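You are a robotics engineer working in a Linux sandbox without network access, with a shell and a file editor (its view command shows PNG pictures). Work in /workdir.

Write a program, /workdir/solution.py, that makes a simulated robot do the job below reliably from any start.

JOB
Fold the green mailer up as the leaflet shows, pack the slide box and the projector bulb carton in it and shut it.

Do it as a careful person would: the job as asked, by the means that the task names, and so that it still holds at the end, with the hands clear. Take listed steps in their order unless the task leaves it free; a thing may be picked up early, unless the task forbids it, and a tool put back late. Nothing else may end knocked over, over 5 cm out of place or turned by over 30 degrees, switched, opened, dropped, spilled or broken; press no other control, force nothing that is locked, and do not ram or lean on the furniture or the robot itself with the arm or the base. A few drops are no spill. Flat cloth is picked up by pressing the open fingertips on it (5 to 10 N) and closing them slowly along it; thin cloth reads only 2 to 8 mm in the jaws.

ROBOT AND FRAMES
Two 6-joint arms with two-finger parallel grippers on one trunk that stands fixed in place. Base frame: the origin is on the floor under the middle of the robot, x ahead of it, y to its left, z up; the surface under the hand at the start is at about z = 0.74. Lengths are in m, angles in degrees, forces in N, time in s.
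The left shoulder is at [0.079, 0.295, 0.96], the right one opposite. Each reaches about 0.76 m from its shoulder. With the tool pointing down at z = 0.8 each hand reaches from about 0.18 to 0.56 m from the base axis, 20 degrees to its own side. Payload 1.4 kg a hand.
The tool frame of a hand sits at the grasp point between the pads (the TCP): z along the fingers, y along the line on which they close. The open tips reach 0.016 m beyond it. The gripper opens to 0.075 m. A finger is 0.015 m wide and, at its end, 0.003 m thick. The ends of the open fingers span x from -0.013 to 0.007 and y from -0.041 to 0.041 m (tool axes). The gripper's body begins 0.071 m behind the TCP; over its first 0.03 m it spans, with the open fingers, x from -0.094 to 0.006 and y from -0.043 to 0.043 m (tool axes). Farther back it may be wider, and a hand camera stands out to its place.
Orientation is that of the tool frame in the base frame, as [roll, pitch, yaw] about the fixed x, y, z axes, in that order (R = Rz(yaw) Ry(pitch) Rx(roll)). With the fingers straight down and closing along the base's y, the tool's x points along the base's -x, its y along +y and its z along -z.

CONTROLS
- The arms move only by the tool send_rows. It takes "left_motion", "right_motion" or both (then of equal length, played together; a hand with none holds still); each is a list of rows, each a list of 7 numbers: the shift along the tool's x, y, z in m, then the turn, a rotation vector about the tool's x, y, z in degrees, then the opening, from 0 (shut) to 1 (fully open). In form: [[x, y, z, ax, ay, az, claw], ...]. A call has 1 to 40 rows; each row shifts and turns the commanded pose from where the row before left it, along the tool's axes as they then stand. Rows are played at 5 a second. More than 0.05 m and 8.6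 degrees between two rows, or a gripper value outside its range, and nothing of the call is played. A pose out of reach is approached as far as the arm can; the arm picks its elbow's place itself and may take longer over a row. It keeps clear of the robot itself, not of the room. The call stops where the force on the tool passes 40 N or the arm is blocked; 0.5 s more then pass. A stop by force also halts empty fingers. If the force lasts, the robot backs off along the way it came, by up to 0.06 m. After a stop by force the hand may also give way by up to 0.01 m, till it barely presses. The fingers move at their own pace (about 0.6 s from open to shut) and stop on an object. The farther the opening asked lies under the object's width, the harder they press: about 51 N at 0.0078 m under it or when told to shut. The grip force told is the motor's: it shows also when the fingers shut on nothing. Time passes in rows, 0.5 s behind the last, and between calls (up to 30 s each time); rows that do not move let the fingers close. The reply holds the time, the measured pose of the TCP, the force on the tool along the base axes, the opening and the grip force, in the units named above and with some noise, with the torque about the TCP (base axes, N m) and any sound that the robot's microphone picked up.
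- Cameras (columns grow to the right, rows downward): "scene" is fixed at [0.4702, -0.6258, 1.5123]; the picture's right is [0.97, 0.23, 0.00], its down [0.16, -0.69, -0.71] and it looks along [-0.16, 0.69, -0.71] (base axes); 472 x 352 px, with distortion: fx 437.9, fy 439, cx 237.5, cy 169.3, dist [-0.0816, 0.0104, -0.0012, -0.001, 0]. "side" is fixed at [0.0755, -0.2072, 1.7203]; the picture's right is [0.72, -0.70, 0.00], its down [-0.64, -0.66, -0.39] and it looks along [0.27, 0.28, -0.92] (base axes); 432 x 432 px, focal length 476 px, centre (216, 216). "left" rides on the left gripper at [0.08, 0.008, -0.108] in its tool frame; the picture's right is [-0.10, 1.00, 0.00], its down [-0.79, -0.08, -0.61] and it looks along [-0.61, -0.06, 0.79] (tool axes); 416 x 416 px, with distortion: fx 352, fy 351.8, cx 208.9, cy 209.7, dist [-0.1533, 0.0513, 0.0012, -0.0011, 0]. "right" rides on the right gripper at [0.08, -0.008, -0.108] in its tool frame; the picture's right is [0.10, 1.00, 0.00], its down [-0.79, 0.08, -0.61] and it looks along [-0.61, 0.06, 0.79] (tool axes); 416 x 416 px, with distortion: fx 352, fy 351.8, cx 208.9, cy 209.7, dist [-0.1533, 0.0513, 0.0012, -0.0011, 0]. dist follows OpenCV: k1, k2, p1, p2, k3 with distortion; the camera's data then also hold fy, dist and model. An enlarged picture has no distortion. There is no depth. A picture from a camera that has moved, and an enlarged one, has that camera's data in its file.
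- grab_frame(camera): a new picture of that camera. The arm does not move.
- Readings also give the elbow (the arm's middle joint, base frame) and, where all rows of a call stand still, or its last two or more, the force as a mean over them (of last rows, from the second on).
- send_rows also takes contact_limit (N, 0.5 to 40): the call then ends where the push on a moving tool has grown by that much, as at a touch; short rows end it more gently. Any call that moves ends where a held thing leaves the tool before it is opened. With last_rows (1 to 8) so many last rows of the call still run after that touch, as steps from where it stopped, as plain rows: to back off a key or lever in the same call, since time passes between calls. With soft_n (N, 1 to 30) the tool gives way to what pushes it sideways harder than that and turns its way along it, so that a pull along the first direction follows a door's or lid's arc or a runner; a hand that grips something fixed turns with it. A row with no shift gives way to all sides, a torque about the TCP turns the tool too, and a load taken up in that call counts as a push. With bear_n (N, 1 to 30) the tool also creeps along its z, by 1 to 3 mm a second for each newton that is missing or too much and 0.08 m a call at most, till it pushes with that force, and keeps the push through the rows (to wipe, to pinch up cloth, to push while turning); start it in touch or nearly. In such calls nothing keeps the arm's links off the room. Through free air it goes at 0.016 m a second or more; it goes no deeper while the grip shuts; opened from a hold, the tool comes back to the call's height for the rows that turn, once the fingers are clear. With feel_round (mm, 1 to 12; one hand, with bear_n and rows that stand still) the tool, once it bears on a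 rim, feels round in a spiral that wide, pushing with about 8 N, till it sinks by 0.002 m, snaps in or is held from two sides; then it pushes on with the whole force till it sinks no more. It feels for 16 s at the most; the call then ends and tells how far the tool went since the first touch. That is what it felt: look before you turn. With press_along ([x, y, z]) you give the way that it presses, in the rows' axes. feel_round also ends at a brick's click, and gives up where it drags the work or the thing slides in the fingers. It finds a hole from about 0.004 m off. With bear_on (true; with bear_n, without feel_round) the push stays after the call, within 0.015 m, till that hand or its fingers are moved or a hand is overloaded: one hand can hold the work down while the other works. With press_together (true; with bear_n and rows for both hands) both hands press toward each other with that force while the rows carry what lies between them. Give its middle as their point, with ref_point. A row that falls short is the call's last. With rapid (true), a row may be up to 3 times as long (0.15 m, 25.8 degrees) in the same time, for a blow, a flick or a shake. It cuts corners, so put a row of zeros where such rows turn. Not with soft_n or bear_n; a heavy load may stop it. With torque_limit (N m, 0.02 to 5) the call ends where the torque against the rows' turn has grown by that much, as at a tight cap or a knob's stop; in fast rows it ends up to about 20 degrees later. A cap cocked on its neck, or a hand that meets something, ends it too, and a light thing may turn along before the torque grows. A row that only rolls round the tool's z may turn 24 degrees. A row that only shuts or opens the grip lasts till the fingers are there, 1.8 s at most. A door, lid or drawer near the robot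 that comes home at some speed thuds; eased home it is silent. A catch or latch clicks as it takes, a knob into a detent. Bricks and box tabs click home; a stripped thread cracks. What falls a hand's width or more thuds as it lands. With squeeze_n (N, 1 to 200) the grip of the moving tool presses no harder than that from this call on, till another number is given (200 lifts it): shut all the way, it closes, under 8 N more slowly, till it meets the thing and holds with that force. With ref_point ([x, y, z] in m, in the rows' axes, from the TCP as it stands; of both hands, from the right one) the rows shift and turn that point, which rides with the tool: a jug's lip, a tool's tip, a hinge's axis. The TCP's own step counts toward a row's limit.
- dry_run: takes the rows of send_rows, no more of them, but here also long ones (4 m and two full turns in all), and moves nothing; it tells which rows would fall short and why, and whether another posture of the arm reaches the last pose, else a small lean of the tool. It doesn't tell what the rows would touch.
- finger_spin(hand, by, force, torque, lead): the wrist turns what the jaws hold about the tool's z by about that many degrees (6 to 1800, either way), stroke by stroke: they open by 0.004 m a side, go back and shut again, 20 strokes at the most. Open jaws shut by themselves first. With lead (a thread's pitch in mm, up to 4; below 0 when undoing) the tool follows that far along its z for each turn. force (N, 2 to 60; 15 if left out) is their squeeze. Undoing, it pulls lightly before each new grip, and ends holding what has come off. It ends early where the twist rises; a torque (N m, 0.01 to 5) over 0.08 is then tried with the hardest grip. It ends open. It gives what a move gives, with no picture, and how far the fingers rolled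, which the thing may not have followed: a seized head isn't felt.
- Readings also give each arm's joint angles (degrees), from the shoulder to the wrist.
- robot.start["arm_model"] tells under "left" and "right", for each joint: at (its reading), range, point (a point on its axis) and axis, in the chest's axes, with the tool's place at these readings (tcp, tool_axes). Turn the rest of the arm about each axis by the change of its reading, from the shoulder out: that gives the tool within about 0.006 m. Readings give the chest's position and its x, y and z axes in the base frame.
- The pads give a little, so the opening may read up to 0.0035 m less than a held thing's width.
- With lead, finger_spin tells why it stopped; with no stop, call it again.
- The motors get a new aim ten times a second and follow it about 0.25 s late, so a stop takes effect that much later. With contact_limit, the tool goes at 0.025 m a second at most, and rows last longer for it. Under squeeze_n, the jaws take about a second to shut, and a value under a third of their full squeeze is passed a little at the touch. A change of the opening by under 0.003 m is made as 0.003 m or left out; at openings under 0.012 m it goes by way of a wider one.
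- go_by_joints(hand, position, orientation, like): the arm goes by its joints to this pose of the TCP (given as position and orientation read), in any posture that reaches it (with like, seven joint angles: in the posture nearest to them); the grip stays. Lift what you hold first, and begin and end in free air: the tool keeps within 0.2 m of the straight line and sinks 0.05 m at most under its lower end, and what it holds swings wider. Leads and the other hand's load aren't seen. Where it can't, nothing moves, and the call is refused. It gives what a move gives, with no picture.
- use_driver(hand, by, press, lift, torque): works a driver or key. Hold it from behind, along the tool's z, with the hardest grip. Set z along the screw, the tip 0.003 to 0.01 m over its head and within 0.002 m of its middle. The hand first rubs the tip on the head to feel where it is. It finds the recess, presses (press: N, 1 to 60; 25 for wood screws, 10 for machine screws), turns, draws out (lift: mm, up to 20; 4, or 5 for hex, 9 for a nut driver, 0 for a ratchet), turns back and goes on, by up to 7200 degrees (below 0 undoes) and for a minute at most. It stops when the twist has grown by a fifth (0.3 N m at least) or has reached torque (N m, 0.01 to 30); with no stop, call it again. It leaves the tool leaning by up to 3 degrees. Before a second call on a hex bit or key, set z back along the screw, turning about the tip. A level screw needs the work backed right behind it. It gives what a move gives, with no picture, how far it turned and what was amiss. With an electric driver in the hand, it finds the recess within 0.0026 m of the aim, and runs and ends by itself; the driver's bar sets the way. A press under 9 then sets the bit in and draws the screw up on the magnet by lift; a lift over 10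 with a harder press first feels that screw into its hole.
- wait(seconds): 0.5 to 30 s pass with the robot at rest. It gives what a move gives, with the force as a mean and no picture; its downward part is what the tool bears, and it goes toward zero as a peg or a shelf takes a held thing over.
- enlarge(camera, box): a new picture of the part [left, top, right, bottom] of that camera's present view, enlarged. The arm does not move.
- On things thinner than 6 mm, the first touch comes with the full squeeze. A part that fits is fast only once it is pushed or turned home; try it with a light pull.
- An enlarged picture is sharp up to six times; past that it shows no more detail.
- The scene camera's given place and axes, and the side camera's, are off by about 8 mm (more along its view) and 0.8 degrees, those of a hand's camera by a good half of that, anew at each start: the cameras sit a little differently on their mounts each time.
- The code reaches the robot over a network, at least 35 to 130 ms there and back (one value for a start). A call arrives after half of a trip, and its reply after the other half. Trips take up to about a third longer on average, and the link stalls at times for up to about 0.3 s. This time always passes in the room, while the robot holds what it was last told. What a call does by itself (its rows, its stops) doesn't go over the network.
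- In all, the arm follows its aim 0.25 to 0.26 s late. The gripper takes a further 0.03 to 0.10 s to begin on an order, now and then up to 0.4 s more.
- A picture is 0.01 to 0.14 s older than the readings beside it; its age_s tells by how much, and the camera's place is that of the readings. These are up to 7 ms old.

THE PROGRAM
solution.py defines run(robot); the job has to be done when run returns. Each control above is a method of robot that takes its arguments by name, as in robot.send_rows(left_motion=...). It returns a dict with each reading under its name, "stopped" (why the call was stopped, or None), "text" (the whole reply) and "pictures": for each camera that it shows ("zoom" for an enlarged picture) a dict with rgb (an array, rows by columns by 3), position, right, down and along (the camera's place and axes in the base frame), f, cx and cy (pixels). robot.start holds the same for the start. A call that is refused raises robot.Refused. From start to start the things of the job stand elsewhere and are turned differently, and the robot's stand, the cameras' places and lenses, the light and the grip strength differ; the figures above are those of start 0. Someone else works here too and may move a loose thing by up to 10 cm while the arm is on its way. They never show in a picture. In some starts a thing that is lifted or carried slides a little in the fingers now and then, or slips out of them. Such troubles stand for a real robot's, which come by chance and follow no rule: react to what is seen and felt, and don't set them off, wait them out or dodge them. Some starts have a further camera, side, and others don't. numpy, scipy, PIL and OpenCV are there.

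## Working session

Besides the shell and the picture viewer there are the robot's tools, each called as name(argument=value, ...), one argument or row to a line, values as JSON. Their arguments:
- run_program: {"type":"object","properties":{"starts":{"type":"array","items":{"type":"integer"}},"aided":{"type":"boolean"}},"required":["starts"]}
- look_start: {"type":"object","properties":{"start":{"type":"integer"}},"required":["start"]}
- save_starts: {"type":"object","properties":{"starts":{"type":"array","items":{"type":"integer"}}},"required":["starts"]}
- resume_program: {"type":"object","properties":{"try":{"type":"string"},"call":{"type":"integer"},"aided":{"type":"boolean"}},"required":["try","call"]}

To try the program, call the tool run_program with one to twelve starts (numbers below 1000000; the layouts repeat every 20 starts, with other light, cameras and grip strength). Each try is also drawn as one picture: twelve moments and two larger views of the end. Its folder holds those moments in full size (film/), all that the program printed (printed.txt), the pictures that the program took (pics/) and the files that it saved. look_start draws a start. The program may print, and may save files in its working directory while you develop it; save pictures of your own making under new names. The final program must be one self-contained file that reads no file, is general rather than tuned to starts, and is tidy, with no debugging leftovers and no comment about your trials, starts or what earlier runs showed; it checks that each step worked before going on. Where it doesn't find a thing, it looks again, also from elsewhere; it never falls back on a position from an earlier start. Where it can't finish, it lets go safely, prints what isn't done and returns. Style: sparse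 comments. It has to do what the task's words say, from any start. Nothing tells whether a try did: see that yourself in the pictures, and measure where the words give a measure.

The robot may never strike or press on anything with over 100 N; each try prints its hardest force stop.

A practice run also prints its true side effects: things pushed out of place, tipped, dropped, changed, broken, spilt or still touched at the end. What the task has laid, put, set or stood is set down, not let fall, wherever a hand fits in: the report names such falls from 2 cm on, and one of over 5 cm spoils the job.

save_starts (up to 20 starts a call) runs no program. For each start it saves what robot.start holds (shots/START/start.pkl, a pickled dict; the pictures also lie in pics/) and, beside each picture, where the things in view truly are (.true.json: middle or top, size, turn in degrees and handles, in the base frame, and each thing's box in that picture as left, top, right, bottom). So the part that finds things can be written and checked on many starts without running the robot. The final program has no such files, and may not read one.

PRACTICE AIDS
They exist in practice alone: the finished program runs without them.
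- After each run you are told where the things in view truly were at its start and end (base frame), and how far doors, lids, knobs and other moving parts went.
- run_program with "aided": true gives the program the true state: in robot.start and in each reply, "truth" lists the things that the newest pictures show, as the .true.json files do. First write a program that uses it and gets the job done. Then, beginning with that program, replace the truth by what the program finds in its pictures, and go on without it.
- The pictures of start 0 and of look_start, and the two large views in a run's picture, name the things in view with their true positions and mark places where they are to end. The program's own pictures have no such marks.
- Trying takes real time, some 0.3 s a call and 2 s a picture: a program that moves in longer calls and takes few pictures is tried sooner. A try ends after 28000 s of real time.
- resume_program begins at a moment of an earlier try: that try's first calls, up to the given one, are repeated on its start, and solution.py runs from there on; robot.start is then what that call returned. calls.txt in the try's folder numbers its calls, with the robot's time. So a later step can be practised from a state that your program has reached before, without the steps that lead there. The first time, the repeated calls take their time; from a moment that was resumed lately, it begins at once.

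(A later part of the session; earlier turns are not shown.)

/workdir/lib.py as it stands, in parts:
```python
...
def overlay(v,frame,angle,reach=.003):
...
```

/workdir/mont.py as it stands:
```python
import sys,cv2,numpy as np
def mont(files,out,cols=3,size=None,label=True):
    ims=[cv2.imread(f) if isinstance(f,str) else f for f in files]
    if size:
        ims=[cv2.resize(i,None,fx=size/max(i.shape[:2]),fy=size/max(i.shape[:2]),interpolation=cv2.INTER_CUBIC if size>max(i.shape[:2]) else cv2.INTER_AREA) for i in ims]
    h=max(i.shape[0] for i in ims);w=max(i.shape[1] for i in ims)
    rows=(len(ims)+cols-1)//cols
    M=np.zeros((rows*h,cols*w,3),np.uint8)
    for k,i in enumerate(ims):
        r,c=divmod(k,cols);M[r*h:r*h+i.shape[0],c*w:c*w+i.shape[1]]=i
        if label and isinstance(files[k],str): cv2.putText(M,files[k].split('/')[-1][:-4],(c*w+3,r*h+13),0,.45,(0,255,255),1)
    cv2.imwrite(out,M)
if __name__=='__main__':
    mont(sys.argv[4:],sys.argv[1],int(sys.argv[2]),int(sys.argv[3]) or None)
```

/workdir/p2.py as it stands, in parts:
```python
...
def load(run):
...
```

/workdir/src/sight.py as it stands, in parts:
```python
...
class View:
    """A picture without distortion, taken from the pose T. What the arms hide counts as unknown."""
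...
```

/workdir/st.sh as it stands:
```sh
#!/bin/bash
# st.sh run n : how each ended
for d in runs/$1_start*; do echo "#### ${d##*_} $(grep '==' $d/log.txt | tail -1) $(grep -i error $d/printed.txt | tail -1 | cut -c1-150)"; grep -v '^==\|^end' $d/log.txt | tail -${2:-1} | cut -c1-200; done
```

run_program(
  starts=[0,6,8,15,16,19],
  aided=true,
)

```text
start 0: the program ran to its end; ended at 850 s after 595 calls; force stops 0; side effects: none; picture: runs/127_start0/film.png
truly, at the start (base frame, m): green mailer middle [0.27, 0.08, 0.741], turned -87.0 degrees; slide box middle [0.387, 0.28, 0.749], turned 113.0 degrees; green mailer inside top [0.274, 0.08, 0.743], turned -87.0 degrees; projector bulb carton middle [0.422, -0.182, 0.749], turned -169.0 degrees; cartridge fuse middle [0.271, -0.48, 0.761], turned -90.0 degrees; cartridge fuse middle [0.319, -0.48, 0.761], turned -90.0 degrees; main plug middle [0.39, -0.48, 0.772], turned -90.0 degrees; fuse parts board middle [0.3, -0.48, 0.752], turned -90.0 degrees; green mailer left back ear middle [0.348, 0.186, 0.741], turned to 0.0 degrees (shut 90.0, open 0.0); green mailer left wall top middle [0.264, 0.231, 0.741], turned to -0.0 degrees (shut 90.0, open 0.0); green mailer left outer wall middle [0.265, 0.196, 0.741], turned to -0.0 degrees (shut 90.0, open 0.0); green mailer left inner wall middle [0.262, 0.266, 0.741], turned to -0.0 degrees (shut 90.0, open 0.0); green mailer left lid wing middle [0.432, 0.183, 0.741], turned to 0.0 degrees (shut 90.0, open 0.0); green mailer back wall middle [0.354, 0.083, 0.741], turned to -0.0 degrees (shut 90.0, open 0.0); green mailer left front ear middle [0.183, 0.179, 0.741], turned to -0.0 degrees (shut 90.0, open 0.0); green mailer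 lid middle [0.437, 0.087, 0.741], turned to -0.0 degrees (shut 90.0, open 0.0)
truly, at the end (base frame, m): green mailer middle [0.361, 0.005, 0.741], turned -90.0 degrees; slide box middle [0.364, 0.003, 0.752], turned 94.0 degrees; green mailer inside top [0.365, 0.005, 0.743], turned -90.0 degrees; projector bulb carton middle [0.364, 0.009, 0.771], turned -85.0 degrees; cartridge fuse middle [0.271, -0.48, 0.761], turned -90.0 degrees; cartridge fuse middle [0.319, -0.48, 0.761], turned -90.0 degrees; knurled panel nut middle [0.21, -0.451, 0.755], turned -90.0 degrees; main plug middle [0.39, -0.48, 0.772], turned -90.0 degrees; fuse parts board middle [0.3, -0.48, 0.752], turned -90.0 degrees; knurled panel nut middle [0.21, -0.509, 0.755], turned -90.0 degrees; worn impeller middle [0.22, 0.56, 0.753], turned -90.0 degrees; scrap tray middle [0.4, 0.515, 0.754], turned -90.0 degrees; pump strainer middle [0.325, 0.75, 0.904], turned -90.0 degrees; pump housing middle [0.334, 0.742, 0.869], turned -90.0 degrees; steel wing nut middle [0.387, 0.75, 0.917], turned -90.0 degrees; pump gasket middle [0.325, 0.75, 0.841], turned -90.0 degrees
truly, parts that move: green mailer left back ear turns from 90 (shut) to 0 (open) degrees: 0 at the start, -15.6 to 168.5 on the way, 89.5 at the end; green mailer left wall top turns from 90 (shut) to 0 (open) degrees: -0 at the start, -0.4 to 90.3 on the way, 84.4 at the end; green mailer left outer wall turns from 90 (shut) to 0 (open) degrees: -0 at the start, -1 to 90.7 on the way, 89.6 at the end; green mailer left inner wall turns from 90 (shut) to 0 (open) degrees: -0 at the start, -0 to 110.8 on the way, 94.9 at the end; green mailer left lid wing turns from 90 (shut) to 0 (open) degrees: 0 at the start, -1.5 to 172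 on the way, 97.6 at the end; green mailer back wall turns from 90 (shut) to 0 (open) degrees: -0 at the start, -0 to 101.4 on the way, 91.2 at the end; green mailer left front ear turns from 90 (shut) to 0 (open) degrees: -0 at the start, -17.6 to 172 on the way, 89.5 at the end; green mailer lid turns from 90 (shut) to 0 (open) degrees: -0 at the start, -7 to 91.5 on the way, 91.5 at the end

start 6: the program ran to its end; ended at 655 s after 421 calls; force stops 2, the hardest at 40 N; side effects: none; picture: runs/127_start6/film.png
truly, at the start (base frame, m): green mailer middle [0.283, 0.184, 0.741], turned -124.0 degrees; slide box middle [0.484, 0.311, 0.749], turned 95.0 degrees; green mailer inside top [0.287, 0.181, 0.743], turned -124.0 degrees; projector bulb carton middle [0.302, -0.078, 0.749], turned -52.0 degrees; green mailer right back ear middle [0.295, 0.053, 0.741], turned to 0.0 degrees (shut 90.0, open 0.0); green mailer right wall top middle [0.199, 0.058, 0.741], turned to -0.0 degrees (shut 90.0, open 0.0); green mailer right inner wall middle [0.179, 0.029, 0.741], turned to -0.0 degrees (shut 90.0, open 0.0); green mailer right outer wall middle [0.219, 0.087, 0.741], turned to -0.0 degrees (shut 90.0, open 0.0); green mailer right lid wing middle [0.368, 0.012, 0.741], turned to 0.0 degrees (shut 90.0, open 0.0); green mailer back wall middle [0.353, 0.137, 0.741], turned to -0.0 degrees (shut 90.0, open 0.0); green mailer left front ear middle [0.272, 0.315, 0.741], turned to -0.0 degrees (shut 90.0, open 0.0); green mailer lid middle [0.422, 0.091, 0.741], turned to -0.0 degrees (shut 90.0, open 0.0); green mailer left inner wall middle [0.387, 0.339, 0.741], turned to -0.0 degrees (shut 90.0, open 0.0); green mailer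 left wall top middle [0.368, 0.31, 0.741], turned to -0.0 degrees (shut 90.0, open 0.0); green mailer right front ear middle [0.158, 0.144, 0.741], turned to -0.0 degrees (shut 90.0, open 0.0); green mailer left outer wall middle [0.348, 0.28, 0.741], turned to -0.0 degrees (shut 90.0, open 0.0)
truly, at the end (base frame, m): green mailer middle [0.403, -0.02, 0.741], turned -76.0 degrees; slide box middle [0.484, 0.311, 0.749], turned 95.0 degrees; green mailer inside top [0.407, -0.019, 0.743], turned -76.0 degrees; projector bulb carton middle [0.458, -0.275, 0.749], turned -1.0 degrees; cartridge fuse middle [0.271, -0.38, 0.761], turned -90.0 degrees; cartridge fuse middle [0.319, -0.38, 0.761], turned -90.0 degrees; main plug middle [0.39, -0.38, 0.772], turned -90.0 degrees; fuse parts board middle [0.3, -0.38, 0.752], turned -90.0 degrees; knurled panel nut middle [0.21, -0.409, 0.755], turned -90.0 degrees; knurled panel nut middle [0.21, -0.351, 0.755], turned -90.0 degrees; panel cover middle [0.208, -0.63, 0.751], turned -90.0 degrees; fuse panel middle [0.375, -0.63, 0.763], turned -90.0 degrees; green mailer right inner wall middle [0.448, -0.201, 0.742], turned to 0.9 degrees (shut 90.0, open 0.0); green mailer left inner wall middle [0.358, 0.161, 0.742], turned to -0.0 degrees (shut 90.0, open 0.0); green mailer right wall top middle [0.439, -0.167, 0.742], turned to 0.6 degrees (shut 90.0, open 0.0); green mailer right front ear middle [0.382, -0.105, 0.778], turned to 96.9 degrees (shut 90.0, open 0.0)
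truly, parts that move: green mailer right back ear turns from 90 (shut) to 0 (open) degrees: 0 at the start, -15 to 172 on the way, 96.7 at the end; green mailer right wall top turns from 90 (shut) to 0 (open) degrees: -0 at the start, -0.9 to 0.7 on the way, 0.6 at the end; green mailer right inner wall turns from 90 (shut) to 0 (open) degrees: -0 at the start, -0 to 1.4 on the way, 0.9 at the end; green mailer right outer wall turns from 90 (shut) to 0 (open) degrees: -0 at the start, -2.1 to 1.2 on the way, 0 at the end; green mailer right lid wing turns from 90 (shut) to 0 (open) degrees: 0 at the start, 0 to 0.2 on the way, 0.1 at the end; green mailer back wall turns from 90 (shut) to 0 (open) degrees: -0 at the start, -0 to 100.7 on the way, 71.8 at the end; green mailer left front ear turns from 90 (shut) to 0 (open) degrees: -0 at the start, -9.6 to 172 on the way, 96.9 at the end; green mailer lid turns from 90 (shut) to 0 (open) degrees: -0 at the start, -5.2 to 0.6 on the way, -0.7 at the end

start 8: the program ran to its end; ended at 847 s after 574 calls; force stops 0; side effects: none; picture: runs/127_start8/film.png
truly, at the start (base frame, m): green mailer middle [0.279, -0.001, 0.741], turned -83.0 degrees; slide box middle [0.383, 0.339, 0.749], turned -109.0 degrees; green mailer inside top [0.283, 0.0, 0.743], turned -83.0 degrees; projector bulb carton middle [0.42, -0.165, 0.749], turned -68.0 degrees; main plug middle [0.39, -0.38, 0.772], turned -90.0 degrees; green mailer left back ear middle [0.349, 0.111, 0.741], turned to 0.0 degrees (shut 90.0, open 0.0); cartridge fuse middle [0.319, -0.38, 0.761], turned -90.0 degrees; green mailer left inner wall middle [0.256, 0.185, 0.741], turned to -0.0 degrees (shut 90.0, open 0.0);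 green mailer left wall top middle [0.261, 0.15, 0.741], turned to -0.0 degrees (shut 90.0, open 0.0); cartridge fuse middle [0.271, -0.38, 0.761], turned -90.0 degrees; fuse parts board middle [0.3, -0.38, 0.752], turned -90.0 degrees; green mailer left lid wing middle [0.432, 0.115, 0.741], turned to 0.0 degrees (shut 90.0, open 0.0); green mailer left outer wall middle [0.265, 0.114, 0.741], turned to -0.0 degrees (shut 90.0, open 0.0); fuse panel middle [0.375, -0.63, 0.763], turned -90.0 degrees; green mailer back wall middle [0.363, 0.01, 0.741], turned to -0.0 degrees (shut 90.0, open 0.0); knurled panel nut middle [0.21, -0.351, 0.755], turned -90.0 degrees
truly, at the end (base frame, m): green mailer middle [0.372, 0.009, 0.741], turned -90.0 degrees; slide box middle [0.378, 0.01, 0.752], turned 91.0 degrees; green mailer inside top [0.376, 0.009, 0.743], turned -90.0 degrees; projector bulb carton middle [0.374, 0.013, 0.771], turned 90.0 degrees; cartridge fuse middle [0.271, -0.38, 0.761], turned -90.0 degrees; cartridge fuse middle [0.319, -0.38, 0.761], turned -90.0 degrees; main plug middle [0.39, -0.38, 0.772], turned -90.0 degrees; knurled panel nut middle [0.21, -0.409, 0.755], turned -90.0 degrees; fuse parts board middle [0.3, -0.38, 0.752], turned -90.0 degrees; knurled panel nut middle [0.21, -0.351, 0.755], turned -90.0 degrees; scrap tray middle [0.4, 0.615, 0.754], turned -90.0 degrees; panel cover middle [0.208, -0.63, 0.751], turned -90.0 degrees; fuse panel middle [0.375, -0.63, 0.763], turned -90.0 degrees; worn impeller middle [0.22, 0.66, 0.753], turned -90.0 degrees; steel wing nut middle [0.294, 0.796, 0.917], turned -90.0 degrees; green mailer left wall top middle [0.372, 0.089, 0.807], turned to 84.6 degrees (shut 90.0, open 0.0)
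truly, parts that move: green mailer left back ear turns from 90 (shut) to 0 (open) degrees: 0 at the start, -28.2 to 169.5 on the way, 89.5 at the end; green mailer left inner wall turns from 90 (shut) to 0 (open) degrees: -0 at the start, -0.1 to 109.6 on the way, 94.7 at the end; green mailer left wall top turns from 90 (shut) to 0 (open) degrees: -0 at the start, -0 to 96.2 on the way, 84.6 at the end; green mailer left lid wing turns from 90 (shut) to 0 (open) degrees: 0 at the start, -1.4 to 172 on the way, 97.8 at the end; green mailer left outer wall turns from 90 (shut) to 0 (open) degrees: -0 at the start, -0.8 to 90.5 on the way, 89.6 at the end; green mailer back wall turns from 90 (shut) to 0 (open) degrees: -0 at the start, -0 to 101 on the way, 91.1 at the end; green mailer right inner wall turns from 90 (shut) to 0 (open) degrees: -0 at the start, -0 to 108.8 on the way, 92.4 at the end; green mailer right wall top turns from 90 (shut) to 0 (open) degrees: -0 at the start, -1.1 to 99 on the way, 86.9 at the end

start 15: the program ran to its end; ended at 718 s after 487 calls; force stops 0; side effects: none; picture: runs/127_start15/film.png
truly, at the start (base frame, m): green mailer middle [0.316, 0.019, 0.741], turned -95.0 degrees; slide box middle [0.566, 0.312, 0.749], turned 92.0 degrees; green mailer inside top [0.32, 0.019, 0.743], turned -95.0 degrees; projector bulb carton middle [0.577, -0.217, 0.749], turned 15.0 degrees; knurled panel nut middle [0.31, -0.459, 0.755], turned -90.0 degrees; knurled panel nut middle [0.31, -0.401, 0.755], turned -90.0 degrees; cartridge fuse middle [0.371, -0.43, 0.761], turned -90.0 degrees; cartridge fuse middle [0.419, -0.43, 0.761], turned -90.0 degrees; fuse parts board middle [0.4, -0.43, 0.752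], turned -90.0 degrees; main plug middle [0.49, -0.43, 0.772], turned -90.0 degrees; worn impeller middle [0.32, 0.61, 0.753], turned -90.0 degrees; panel cover middle [0.308, -0.68, 0.751], turned -90.0 degrees; green mailer right inner wall middle [0.3, -0.167, 0.741], turned to -0.0 degrees (shut 90.0, open 0.0); scrap tray middle [0.5, 0.565, 0.754], turned -90.0 degrees; fuse panel middle [0.475, -0.68, 0.763], turned -90.0 degrees; pump strainer middle [0.425, 0.8, 0.904], turned -90.0 degrees
truly, at the end (base frame, m): green mailer middle [0.364, -0.006, 0.741], turned -87.0 degrees; slide box middle [0.367, -0.005, 0.752], turned 93.0 degrees; green mailer inside top [0.368, -0.006, 0.743], turned -87.0 degrees; projector bulb carton middle [0.366, 0.004, 0.771], turned 95.0 degrees; knurled panel nut middle [0.31, -0.401, 0.755], turned -90.0 degrees; knurled panel nut middle [0.31, -0.459, 0.755], turned -90.0 degrees; cartridge fuse middle [0.371, -0.43, 0.761], turned -90.0 degrees; cartridge fuse middle [0.419, -0.43, 0.761], turned -90.0 degrees; fuse parts board middle [0.4, -0.43, 0.752], turned -90.0 degrees; main plug middle [0.49, -0.43, 0.772], turned -90.0 degrees; worn impeller middle [0.32, 0.61, 0.753], turned -90.0 degrees; scrap tray middle [0.5, 0.565, 0.754], turned -90.0 degrees; panel cover middle [0.308, -0.68, 0.751], turned -90.0 degrees; steel wing nut middle [0.394, 0.746, 0.917], turned -90.0 degrees; green mailer left lid wing middle [0.408, 0.093, 0.856], turned to 0.7 degrees (shut 90.0, open 0.0); green mailer right lid wing middle [0.419, -0.099, 0.856], turned to -0.3 degrees (shut 90.0, open 0.0)
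truly, parts that move: green mailer right inner wall turns from 90 (shut) to 0 (open) degrees: -0 at the start, -0 to 109.8 on the way, 86.6 at the end; green mailer left inner wall turns from 90 (shut) to 0 (open) degrees: -0 at the start, -0 to 108.5 on the way, 85.4 at the end; green mailer left wall top turns from 90 (shut) to 0 (open) degrees: -0 at the start, -0 to 98.7 on the way, 93.7 at the end; green mailer back wall turns from 90 (shut) to 0 (open) degrees: -0 at the start, -0 to 96.6 on the way, 90.8 at the end; green mailer right back ear turns from 90 (shut) to 0 (open) degrees: 0 at the start, -30.4 to 172 on the way, 89.5 at the end; green mailer left back ear turns from 90 (shut) to 0 (open) degrees: 0 at the start, -26.8 to 169.9 on the way, 89.5 at the end; green mailer lid turns from 90 (shut) to 0 (open) degrees: -0 at the start, -3.7 to 4.1 on the way, 0.8 at the end; green mailer right outer wall turns from 90 (shut) to 0 (open) degrees: -0 at the start, -8.8 to 90.5 on the way, 89.6 at the end

start 16: the program ran to its end; ended at 853 s after 591 calls; force stops 0; side effects: none; picture: runs/127_start16/film.png
truly, at the start (base frame, m): green mailer middle [0.414, -0.036, 0.741], turned -57.0 degrees; slide box middle [0.598, 0.247, 0.749], turned -161.0 degrees; green mailer inside top [0.417, -0.034, 0.743], turned -57.0 degrees; projector bulb carton middle [0.622, -0.124, 0.749], turned -128.0 degrees; green mailer front wall middle [0.344, -0.082, 0.741], turned to 0.0 degrees (shut 90.0, open 0.0); green mailer right front ear middle [0.401, -0.168, 0.741], turned to -0.0 degrees (shut 90.0, open 0.0); green mailer left front ear middle [0.288, 0.004, 0.741], turned to -0.0 degrees (shut 90.0, open 0.0); green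 mailer right outer wall middle [0.477, -0.133, 0.741], turned to -0.0 degrees (shut 90.0, open 0.0); steel wing nut middle [0.444, 0.646, 0.917], turned -90.0 degrees; green mailer left outer wall middle [0.35, 0.06, 0.741], turned to -0.0 degrees (shut 90.0, open 0.0); green mailer right wall top middle [0.497, -0.163, 0.741], turned to -0.0 degrees (shut 90.0, open 0.0); worn impeller middle [0.37, 0.51, 0.753], turned -90.0 degrees; green mailer right inner wall middle [0.516, -0.193, 0.741], turned to -0.0 degrees (shut 90.0, open 0.0); green mailer left wall top middle [0.33, 0.09, 0.741], turned to -0.0 degrees (shut 90.0, open 0.0); green mailer back wall middle [0.484, 0.01, 0.741], turned to -0.0 degrees (shut 90.0, open 0.0); green mailer right back ear middle [0.539, -0.077, 0.741], turned to 0.0 degrees (shut 90.0, open 0.0)
truly, at the end (base frame, m): green mailer middle [0.376, -0.003, 0.741], turned -87.0 degrees; slide box middle [0.382, 0.0, 0.752], turned 93.0 degrees; green mailer inside top [0.38, -0.003, 0.743], turned -87.0 degrees; projector bulb carton middle [0.376, 0.005, 0.771], turned -86.0 degrees; cartridge fuse middle [0.421, -0.53, 0.761], turned -90.0 degrees; steel wing nut middle [0.444, 0.646, 0.917], turned -90.0 degrees; cartridge fuse middle [0.469, -0.53, 0.761], turned -90.0 degrees; fuse parts board middle [0.45, -0.53, 0.752], turned -90.0 degrees; pump strainer middle [0.475, 0.7, 0.904], turned -90.0 degrees; main plug middle [0.54, -0.53, 0.772], turned -90.0 degrees; pump housing middle [0.484, 0.692, 0.869], turned -90.0 degrees; scrap tray middle [0.55, 0.465, 0.754], turned -90.0 degrees; pump gasket middle [0.475, 0.7, 0.841], turned -90.0 degrees; green mailer right lid wing middle [0.414, -0.081, 0.858], turned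 to 71.0 degrees (shut 90.0, open 0.0); pump motor middle [0.475, 0.7, 0.828], turned -90.0 degrees; steel wing nut middle [0.537, 0.7, 0.917], turned -90.0 degrees
truly, parts that move: green mailer front wall turns from 90 (shut) to 0 (open) degrees: 0 at the start, -1.7 to 143.2 on the way, 89.1 at the end; green mailer right front ear turns from 90 (shut) to 0 (open) degrees: -0 at the start, -14 to 172 on the way, 89.4 at the end; green mailer left front ear turns from 90 (shut) to 0 (open) degrees: -0 at the start, -14 to 172 on the way, 89.4 at the end; green mailer right outer wall turns from 90 (shut) to 0 (open) degrees: -0 at the start, -2.6 to 90.5 on the way, 89.6 at the end; green mailer left outer wall turns from 90 (shut) to 0 (open) degrees: -0 at the start, -1.5 to 90.5 on the way, 89.6 at the end; green mailer right wall top turns from 90 (shut) to 0 (open) degrees: -0 at the start, -1.1 to 99.1 on the way, 90.2 at the end; green mailer right inner wall turns from 90 (shut) to 0 (open) degrees: -0 at the start, -0 to 108.4 on the way, 89.2 at the end; green mailer left wall top turns from 90 (shut) to 0 (open) degrees: -0 at the start, -0.2 to 96.7 on the way, 85.1 at the end

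start 19: the program ran to its end; ended at 1221 s after 861 calls; force stops 3, the hardest at 40 N; side effects: none; picture: runs/127_start19/film.png
truly, at the start (base frame, m): green mailer middle [0.247, -0.025, 0.741], turned -65.0 degrees; slide box middle [0.377, 0.215, 0.749], turned -173.0 degrees; green mailer inside top [0.251, -0.024, 0.743], turned -65.0 degrees; projector bulb carton middle [0.482, -0.277, 0.749], turned -90.0 degrees; cartridge fuse middle [0.319, -0.53, 0.761], turned -90.0 degrees; main plug middle [0.39, -0.53, 0.772], turned -90.0 degrees; cartridge fuse middle [0.271, -0.53, 0.761], turned -90.0 degrees; fuse parts board middle [0.3, -0.53, 0.752], turned -90.0 degrees; green mailer left back ear middle [0.279, 0.103, 0.741], turned to 0.0 degrees (shut 90.0, open 0.0); green mailer left lid wing middle [0.358, 0.131, 0.741], turned to 0.0 degrees (shut 90.0, open 0.0); knurled panel nut middle [0.21, -0.559, 0.755], turned -90.0 degrees; knurled panel nut middle [0.21, -0.501, 0.755], turned -90.0 degrees; green mailer back wall middle [0.324, 0.01, 0.741], turned to -0.0 degrees (shut 90.0, open 0.0); green mailer lid middle [0.398, 0.045, 0.741], turned to -0.0 degrees (shut 90.0, open 0.0); green mailer left outer wall middle [0.199, 0.08, 0.741], turned to -0.0 degrees (shut 90.0, open 0.0); green mailer left wall top middle [0.184, 0.113, 0.741], turned to -0.0 degrees (shut 90.0, open 0.0)
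truly, at the end (base frame, m): green mailer middle [0.417, 0.016, 0.741], turned -95.0 degrees; slide box middle [0.47, 0.296, 0.749], turned 179.0 degrees; green mailer inside top [0.421, 0.016, 0.743], turned -95.0 degrees; projector bulb carton middle [0.449, -0.274, 0.749], turned 0.0 degrees; steel wing nut middle [0.294, 0.646, 0.917], turned -90.0 degrees; cartridge fuse middle [0.271, -0.53, 0.761], turned -90.0 degrees; cartridge fuse middle [0.319, -0.53, 0.761], turned -90.0 degrees; knurled panel nut middle [0.21, -0.501, 0.755], turned -90.0 degrees; main plug middle [0.39, -0.53, 0.772], turned -90.0 degrees; fuse parts board middle [0.3, -0.53, 0.752], turned -90.0 degrees; worn impeller middle [0.22, 0.51, 0.753], turned -90.0 degrees; scrap tray middle [0.4, 0.465, 0.754], turned -90.0 degrees; knurled panel nut middle [0.21, -0.559, 0.755], turned -90.0 degrees; pump strainer middle [0.325, 0.7, 0.904], turned -90.0 degrees; pump housing middle [0.334, 0.692, 0.869], turned -90.0 degrees; pump gasket middle [0.325, 0.7, 0.841], turned -90.0 degrees
truly, parts that move: green mailer left back ear turns from 90 (shut) to 0 (open) degrees: 0 at the start, -15.2 to 172 on the way, 89.4 at the end; green mailer left lid wing turns from 90 (shut) to 0 (open) degrees: 0 at the start, -1.3 to 7 on the way, -0.6 at the end; green mailer back wall turns from 90 (shut) to 0 (open) degrees: -0 at the start, -0 to 101.2 on the way, 89.1 at the end; green mailer lid turns from 90 (shut) to 0 (open) degrees: -0 at the start, -1.5 to 3.8 on the way, -0.6 at the end; green mailer left outer wall turns from 90 (shut) to 0 (open) degrees: -0 at the start, -1 to 90.6 on the way, 89.6 at the end; green mailer left wall top turns from 90 (shut) to 0 (open) degrees: -0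 at the start, -0 to 89.9 on the way, 82.7 at the end; green mailer right inner wall turns from 90 (shut) to 0 (open) degrees: -0 at the start, -0 to 1.4 on the way, 0.5 at the end; green mailer right wall top turns from 90 (shut) to 0 (open) degrees: -0 at the start, -0.9 to 0.8 on the way, -0.2 at the end
```

```bash
cd /workdir; ./st.sh 127 2; for s in 6 19; do echo "### $s"; sed -n '/== back_wall/,$p' runs/127_start$s/log.txt | grep -v '^lag\|pry1\|^in \|^ear\|^drift' | cut -c1-140 | head -64; done
```

```text
#### start0 == close 595 t=850 
lid l [-39 7 66] e [1 2 -1] g74.9 
 @593 shut [362 5] -0   li=89?
#### start15 == pack 417 t=613 
TROUBLE the crease 'tuck' does not stay folded
~8 
#### start16 == pack 477 t=684 
 @581 overfold [380 -4] 3   Rwi=70 Rto=86?
TROUBLE the crease 'right wing' does not stay folded
#### start19 == ears 638 t=930 
TROUBLE the crease 'left top' does not stay folded
drift
#### start6 == ears 321 t=489 
TROUBLE the crease 'left outer' does not stay folded
drift
#### start8 == close 574 t=847 
lid l [-38 3 66] e [-0 1 -0] g74.6 
 @572 shut [367 6] -0   li=90?
### 6
== back_wall 206 t=293
 @218 slide [413 -1] 0   ba=78?
 @231 slide [399 -0] -0   
pry2 l [-76 66 19] e [-4 -1 -3] g60.6 
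 @240 pry_front [397 1] -0   fr=11 ba=73?
pry2 l [-75 66 19] e [-4 1 -3] g59.5 
 @249 pry_front [398 0] -0   fr=20
fold l [-6 -70 26] e [-20 5 -1] g0.0 
 @260 over_front [401 -3] -0   fr=84
== front_wall 262 t=386
 @273 step [400 0] -1   fr=81
 @282 ear [401 -0] -1   ba=63 Rbaea=97
 @291 ear [400 -1] -1   fr=67 Rfrea=99
 @302 step [401 1] -1   
 @310 ear [401 1] -1   ba=62 Lbaea=95
 @319 ear [401 2] -0   fr=67 Lfrea=96
== ears 321 t=489
pinched r [-69 -48 40] e [1 2 -2] g2.7 
 @328 pinch_front [401 1] -1   fr=89
STOP stopped in row 19 (left hand): the arm was blocked; the commanded pose is now the measured
STOP stopped in row 6 (left hand): the arm was blocked (forearm on something outside); the comm
Drawing back, as a move ended early (stopped in row 6 (left hand): the arm was blocked (forearm on something outside); the commanded pose is
STOP stopped in row 3 (left hand): the arm was blocked (forearm on something outside); the comm
STOP stopped in row 3 (left hand): the arm was blocked (forearm on something outside); the comm
 @342 locate [420 18] -0   fr=71? ba=67? Lou=1? Lto=0 Lin=0
pinched r [-66 -48 42] e [21 22 23] g0.0 
 @348 pinch_front [420 20] -0   
~8  @356 prop_back [406 12] 5   ba=70
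 @364 raise_flap [407 1] 8   Lou=0
 @370 raise_flap [408 -1] 8   Lou=0 Lto=0 Lin=12?
Drawing back, as the left flap has not come up.
 @381 locate [404 -2] 8   Lou=0? Lto=0 Lin=0
pinched r [-66 -48 41] e [23 17 21] g0.0 
 @387 pinch_front [408 2] 8   
 @395 prop_back [394 -12] 13   ba=71
STOP stopped in row 3 (left hand): the force on the tool passed its limit at 40 N (the readings
STOP stopped in row 2 (left hand): the force on the tool passed its limit at 40 N (the readings
Drawing back, as a move ended early (stopped in row 2 (left hand): the force on the tool passed its limit at 40 N (the readings are from aft
SHORT [('left', '4', '0.011', '0.0')]
SHORT [('left', '1', '0.039', '0.0')]
 @410 locate [397 -19] 14   Lou=0 Lto=2 Lin=0
TROUBLE the crease 'left outer' does not stay folded
### 19
== back_wall 361 t=522
 @373 slide [412 -2] -0   ba=79
 @386 slide [398 1] 0   
pry2 l [-76 66 19] e [5 -4 -8] g45.2 
 @395 pry_front [398 0] 1   fr=10 ba=71
pry2 l [-75 66 19] e [-2 -1 -3] g60.1 
 @404 pry_front [399 -0] 1   fr=17
STOP stopped in row 13 (left hand): the force on the tool passed its limit at 40 N (the reading
fold l [-6 -70 26] e [-27 18 -23] g0.0 
 @417 over_front [405 12] -2 E[-96 11 8] s0.1 fr=100/20 ba=73
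Drawing back, as the mailer is not where it should be.
SHORT [('right', '9', '0.022', '3.0')]
 @428 locate [396 -3] -6 E[-102 -5 4] s0.0 fr=92?
 @434 locate [497 -15] -10   fr=18?
SHORT [('right', '1', '0.018', '7.0')]
 @448 slide [413 10] 13   
 @460 slide [431 2] 12   
 @472 slide [426 6] 12   
 @484 slide [427 5] 12   
 @496 slide [427 5] 12   
 @508 slide [429 4] 11   
 @520 slide [426 6] 12   
 @532 slide [429 4] 11   
Drawing back, as the mailer does not slide into place.
 @543 locate [430 4] 11   fr=17?
 @555 slide [401 2] 3   
 @567 slide [400 -1] -0   
fold l [-1 -70 16] e [-16 2 13] g0.0 [-9 8 20]
 @578 over_front [402 -2] -0   fr=91 Lfrea=-0/-20 Rfrea=0/-20
== front_wall 580 t=825
 @591 step [401 -2] -0   fr=82 Lfrea=-0/-20 Rfrea=0/-20
 @600 ear [402 -2] 0   ba=63 Lfrea=-0/-20 Rfrea=0? Rbaea=97
 @609 ear [401 -2] -0   fr=72 Lfrea=-0/-20 Rfrea=97
 @619 step [402 2] -0 E[-0 4 -0]  Lfrea=-0/-20
 @627 ear [402 2] 0   ba=63 Lfrea=-0? Lbaea=97
 @636 ear [402 1] 0   fr=77/73 Lfrea=99
== ears 638 t=930
pinched r [-62 -48 43] e [1 1 1] g2.7 
 @645 pinch_front [402 0] -0   fr=88
 @653 prop_back [401 -1] -0   ba=85
 @661 raise_flap [400 -4] -0   Lou=5 Lto=5 Lin=5
 @666 raise_flap [400 -6] -0   Lou=91 Lto=73 Lin=12
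 @675 sweep_in [402 -7] -0   Lto=83/86
 @687 clamp [404 -9] -1   Lfrea=99/90 Lbaea=97/89 Lto=81/78 Lin=95/103
 @694 prop_back [403 -9] -1   ba=91
SHORT [('left', '2', '0.005', '1.0'), ('right', '2', '0.01', '2.0')]
seat 6 1 l [-12 78 69] e [-1 -1 -1] g4.3 
SHORT [('right', '1', '0.028', '5.0')]
Drawing back, as a move ended early (out of reach).
SHORT [('left', '1', '0.018', '3.0')]
SHORT [('left', '1', '0.023', '4.0')]
SHORT [('left', '1', '0.017', '3.0')]
SHORT [('left', '1', '0.017', '3.0')]
SHORT [('left', '1', '0.017', '3.0')]
SHORT [('left', '1', '0.016', '3.0')]
 @715 locate [404 -4] -1   ba=88? Lfrea=99? Lbaea=97? Lou=92? Lto=0? Lin=67?
pinched r [-52 -48 44] e [2 0 0] g2.7 
 @720 pinch_front [406 -5] -1   Lfrea=99/90 Lou=92/90 Lto=0/80 Lin=67/99
STOP stopped in row 3 (left hand): the force on the tool passed its limit at 40 N (the readings
 @729 raise_flap [405 -7] -1   Lou=92 Lto=5/80 Lin=67/99
 @734 raise_flap [405 -9] -1   Lbaea=97/90 Lou=90 Lto=93/80 Lin=67/99
 @743 sweep_in [406 -10] -1   Lto=54/80 Lin=67/99
 @755 clamp [409 -13] -1   
SHORT [('left', '2', '0.004', '1.0'), ('right', '2', '0.01', '2.0')]
```

```bash
cd /workdir; for s in 15 16; do echo "### $s"; sed -n '/== pack/,$p' runs/127_start$s/log.txt | grep -v '^lag\|pry1\|^in \|^ear\|^drift' | sed 's/[A-Za-z]*=[-0-9]*? *//g' | cut -c1-120 | head -48; done;  for s in 0 8; do echo "### $s"; sed -n '/== pack/,$p' runs/127_start$s/log.txt | grep '@' | sed 's/[LR][A-Za-z]*=[-0-9]*? *//g'| cut -c1-100; done
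```

```text
### 15
== pack 417 t=613
pinched r [-52 -48 44] e [-1 0 -0] g2.8 
 @425 pinch_front [423 9] 4   
 @430 carry [374 -0] -1   
 @437 pinch_lid [377 -5] 3   
over 12 l [49 5 211] e [-4 7 -0] g0.0 
over 46 l [24 5 201] e [14 8 -1] g0.0 
over 80 l [9 5 178] e [29 9 6] g0.0 
over 102 l [7 5 161] e [33 9 12] g0.0 
 @447 overfold [376 -4] 4   tu=8
over 13 l [48 5 211] e [-8 6 -2] g0.0 
over 48 l [23 5 200] e [10 7 1] g0.0 
over 83 l [8 5 176] e [29 7 8] g0.0 
over 106 l [7 5 157] e [33 7 15] g0.0 
 @457 overfold [375 -4] 4   tu=10
over 12 l [49 5 211] e [-9 7 -3] g0.0 
over 45 l [25 5 201] e [5 7 3] g0.0 
over 77 l [10 5 180] e [21 6 6] g0.0 
over 110 l [8 5 154] e [34 6 16] g0.0 
 @467 overfold [375 -3] 4 E[4 -1 -0]  tu=15
over 13 l [48 5 211] e [-12 6 -3] g0.0 
over 46 l [24 5 200] e [3 7 -1] g0.0 
over 80 l [9 5 178] e [16 4 7] g0.0 
over 114 l [9 5 151] e [36 7 14] g0.0 
 @477 overfold [374 -4] 4 E[4 -0 -0]  tu=22
TROUBLE the crease 'tuck' does not stay folded
~8 
### 16
== pack 477 t=684
pinched r [-52 -48 44] e [-2 -1 -3] g2.6 
 @485 pinch_front [408 4] -2   
 @491 carry [376 0] -0   
 @500 pinch_lid [377 -4] 3   
over 12 l [49 5 211] e [-9 0 2] g0.0 
over 46 l [24 5 201] e [3 1 3] g0.0 
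over 80 l [9 5 178] e [4 1 4] g0.0 
over 102 l [7 5 161] e [3 1 2] g0.0 
 @511 overfold [377 -5] 3   li=-0/3 tu=53
over 31 l [36 109 105] e [-2 -4 4] g0.0 
over 82 l [14 82 105] e [-1 -2 5] g0.0 
over 134 l [20 48 105] e [2 -2 6] g0.0 
over 175 l [44 33 105] e [-5 1 -4] g0.0 
 @522 overfold [379 -4] 3 E[4 1 -0]  Lwi=98
pinched l [-52 48 44] e [-1 -1 2] g2.6 
 @531 pinch_front [382 -4] 3   
~8 over 31 r [27 -109 100] e [-5 1 -5] g0.0 
over 82 r [7 -82 98] e [-6 -1 -9] g0.0 
over 134 r [20 -48 105] e [-7 -1 -9] g0.0 
over 175 r [44 -33 105] e [-8 1 -7] g0.0 
 @541 overfold [381 -3] 4   li=-0/-4 Rto=86/90 Rin=93/89
~10 ~8 over 31 r [33 -109 104] e [-11 4 -3] g0.0 
over 82 r [11 -82 103] e [-10 5 -3] g0.0 
over 134 r [20 -48 105] e [-6 4 -1] g0.0 
over 175 r [44 -33 105] e [-6 6 -2] g0.0 
 @551 overfold [381 -3] 4   Rwi=64 
~9 over 31 r [33 -109 104] e [-12 5 -4] g0.0 
over 82 r [11 -82 103] e [-9 5 -3] g0.0 
over 134 r [20 -48 105] e [-5 3 -2] g0.0 
over 175 r [44 -33 105] e [-5 6 -3] g0.0 
 @561 overfold [380 -3] 3   Rwi=67
~9 over 31 r [33 -109 104] e [-12 4 -3] g0.0 
over 82 r [11 -82 103] e [-8 5 -3] g0.0 
over 134 r [20 -48 105] e [-4 3 -2] g0.0 
over 175 r [44 -33 105] e [-5 5 -4] g0.0 
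 @571 overfold [381 -4] 3   Rto=86/90
~9 over 31 r [33 -109 104] e [-13 4 -3] g0.0 
over 82 r [11 -82 103] e [-9 5 -3] g0.0 
over 134 r [20 -48 105] e [-4 4 -2] g0.0 
over 175 r [44 -33 105] e [-5 6 -4] g0.0 
 @581 overfold [380 -4] 3   Rwi=70 
TROUBLE the crease 'right wing' does not stay folded
### 0
 @504 pinch_front [408 -1] 0   
 @510 carry [372 -1] -1   
 @518 pinch_lid [375 -6] 3   
 @528 overfold [376 -6] 3   li=-0/3 tu=57
 @538 overfold [377 -5] 3 E[4 1 0]  Lwi=99
 @546 pinch_front [379 -6] 2   
 @557 overfold [378 -5] 3   li=0 
 @563 carry [361 1] -0   
 @572 lay_lid [362 2] -0   li=2 tu=102
 @581 lay_lid [364 4] -0   li=77 tu=106
 @585 shut [362 4] -0   li=88 tu=90
 @593 shut [362 5] -0   li=89?
### 8
 @471 pinch_front [412 5] -0   
 @476 carry [374 0] -0   
 @485 pinch_lid [378 -6] 3   
 @496 overfold [375 -6] 5   tu=18/10
 @507 overfold [379 -5] 4   li=0/3 tu=58
 @518 overfold [380 -4] 3   Lwi=99
 @527 pinch_front [383 -5] 3   
 @538 overfold [380 -5] 3   li=0 
 @544 carry [362 1] 0   
 @553 lay_lid [364 3] 0   li=4 tu=102/110
 @561 lay_lid [366 10] 1 E[-1 5 1]  li=78 tu=106
 @564 shut [369 10] -0 E[-1 5 -0]  li=89 tu=90
 @572 shut [367 6] -0   li=90?
```

```bash
cd /workdir; ls runs/127_start15/film runs/127_start16/film | tr '\n' ' '; grep -h '^over\|pinch_lid' runs/124_start*/log.txt | grep -A2 pinch_lid | grep -v '^--' | sed 's/[A-Za-z]*=[-0-9/]*?* *//g' | paste - - - | cut -c1-150; sed -n '/pinch_lid/,/overfold/p' runs/127_start8/log.txt | cut -c1-80 | head; grep chi runs/127_start*/log.txt | cut -c1-140; python3 - <<'EOF'
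import cv2,glob,numpy as np
fs=sorted(glob.glob('runs/127_start15/pics/*.png'))
import pickle
from lib import *
ims=[]
for n in (437,447):
    a,before,doubt,frame,B,truth,g=pickle.load(open(f'runs/127_start15/see_{n}.pkl','rb'))
    for x in a:
        v=View(*x); ims.append(cv2.resize(overlay(v,frame,B),(450,420)))
while len(ims)%4: ims.append(ims[0]*0)
cv2.imwrite('v/a.png',np.vstack([np.hstack(ims[i:i+4]) for i in range(0,len(ims),4)]))
EOF
```

```text
runs/127_start15/film: 00_0s.png 01_33s.png 02_55s.png 03_90s.png 04_130s.png 05_165s.png 06_238s.png 07_302s.png 08_419s.png 09_582s.png 10_646s.png 11_718s.png  runs/127_start16/film: 00_0s.png 01_35s.png 02_62s.png 03_100s.png 04_145s.png 05_211s.png 06_265s.png 07_372s.png 08_518s.png 09_674s.png 10_750s.png 11_853s.png  @508 pinch_lid [376 -4] 0 E[2 0 1]  	over 12 l [49 5 211] e [-3 0 2] g0.0 	over 46 l [24 5 201] e [1 -0 -2] g0.0 
 @519 pinch_lid [381 -3] -0   	over 12 l [49 5 211] e [-3 3 0] g0.0 	over 46 l [24 5 201] e [-2 3 -4] g0.0 
 @468 pinch_lid [378 -4] -1   	over 12 l [49 5 211] e [-4 -0 1] g0.0 	over 46 l [24 5 201] e [-3 -0 -3] g0.0 
 @586 pinch_lid [377 -111] 8 E[9 6 -1]  	over 12 l [49 5 211] e [-26 -2 -6] g0.0 	over 46 l [24 5 201] e [-17 -1 -8] g0.0 
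 @468 pinch_lid [375 -4] -1   	over 12 l [49 5 211] e [-4 1 -2] g0.0 	over 46 l [24 5 201] e [4 0 -1] g0.0 
 @502 pinch_lid [375 -1] -0 E[3 0 1]  	over 12 l [49 5 211] e [-6 -1 -1] g0.0 	over 46 l [24 5 201] e [-1 1 -2] g0.0 
 @485 pinch_lid [378 -6] 3   
over 12 l [49 5 211] e [-8 -1 3] g0.0 
over 46 l [24 5 201] e [8 2 0] g0.0 
over 80 l [9 5 178] e [29 5 3] g0.0 
over 102 l [7 5 161] e [30 4 14] g0.0 
 @496 overfold [375 -6] 5   tu=18/10
runs/127_start0/log.txt:survey [12, 12] 28 chi 0.47 0.92 [3 -1 -1] [0 -0 -1 -1 1 3] [-0 0 -1 -0 0 -2]
runs/127_start15/log.txt:survey [12, 12] 28 chi 0.51 0.84 [6 4 0] [-1 0 -1 -1 -0 -2] [-1 0 -0 -3 -3 -2]
runs/127_start16/log.txt:survey [12, 12] 28 chi 0.54 0.90 [4 -2 0] [1 0 -1 -2 2 4] [0 0 -0 -2 1 -2]
runs/127_start19/log.txt:survey [11, 12] 27 chi 0.47 0.84 [-1 3 -0] [-1 0 -0 2 -1 -2] [-0 -0 -0 -1 -2 2]
runs/127_start6/log.txt:survey [12, 10] 26 chi 0.55 1.03 [-7 -4 0] [-1 0 0 2 -0 2] [-0 0 -0 0 -1 -1]
runs/127_start8/log.txt:survey [12, 11] 27 chi 0.53 0.85 [-3 -3 -0] [-1 0 -0 0 -4 1] [-0 0 0 -0 -0 -1]
```

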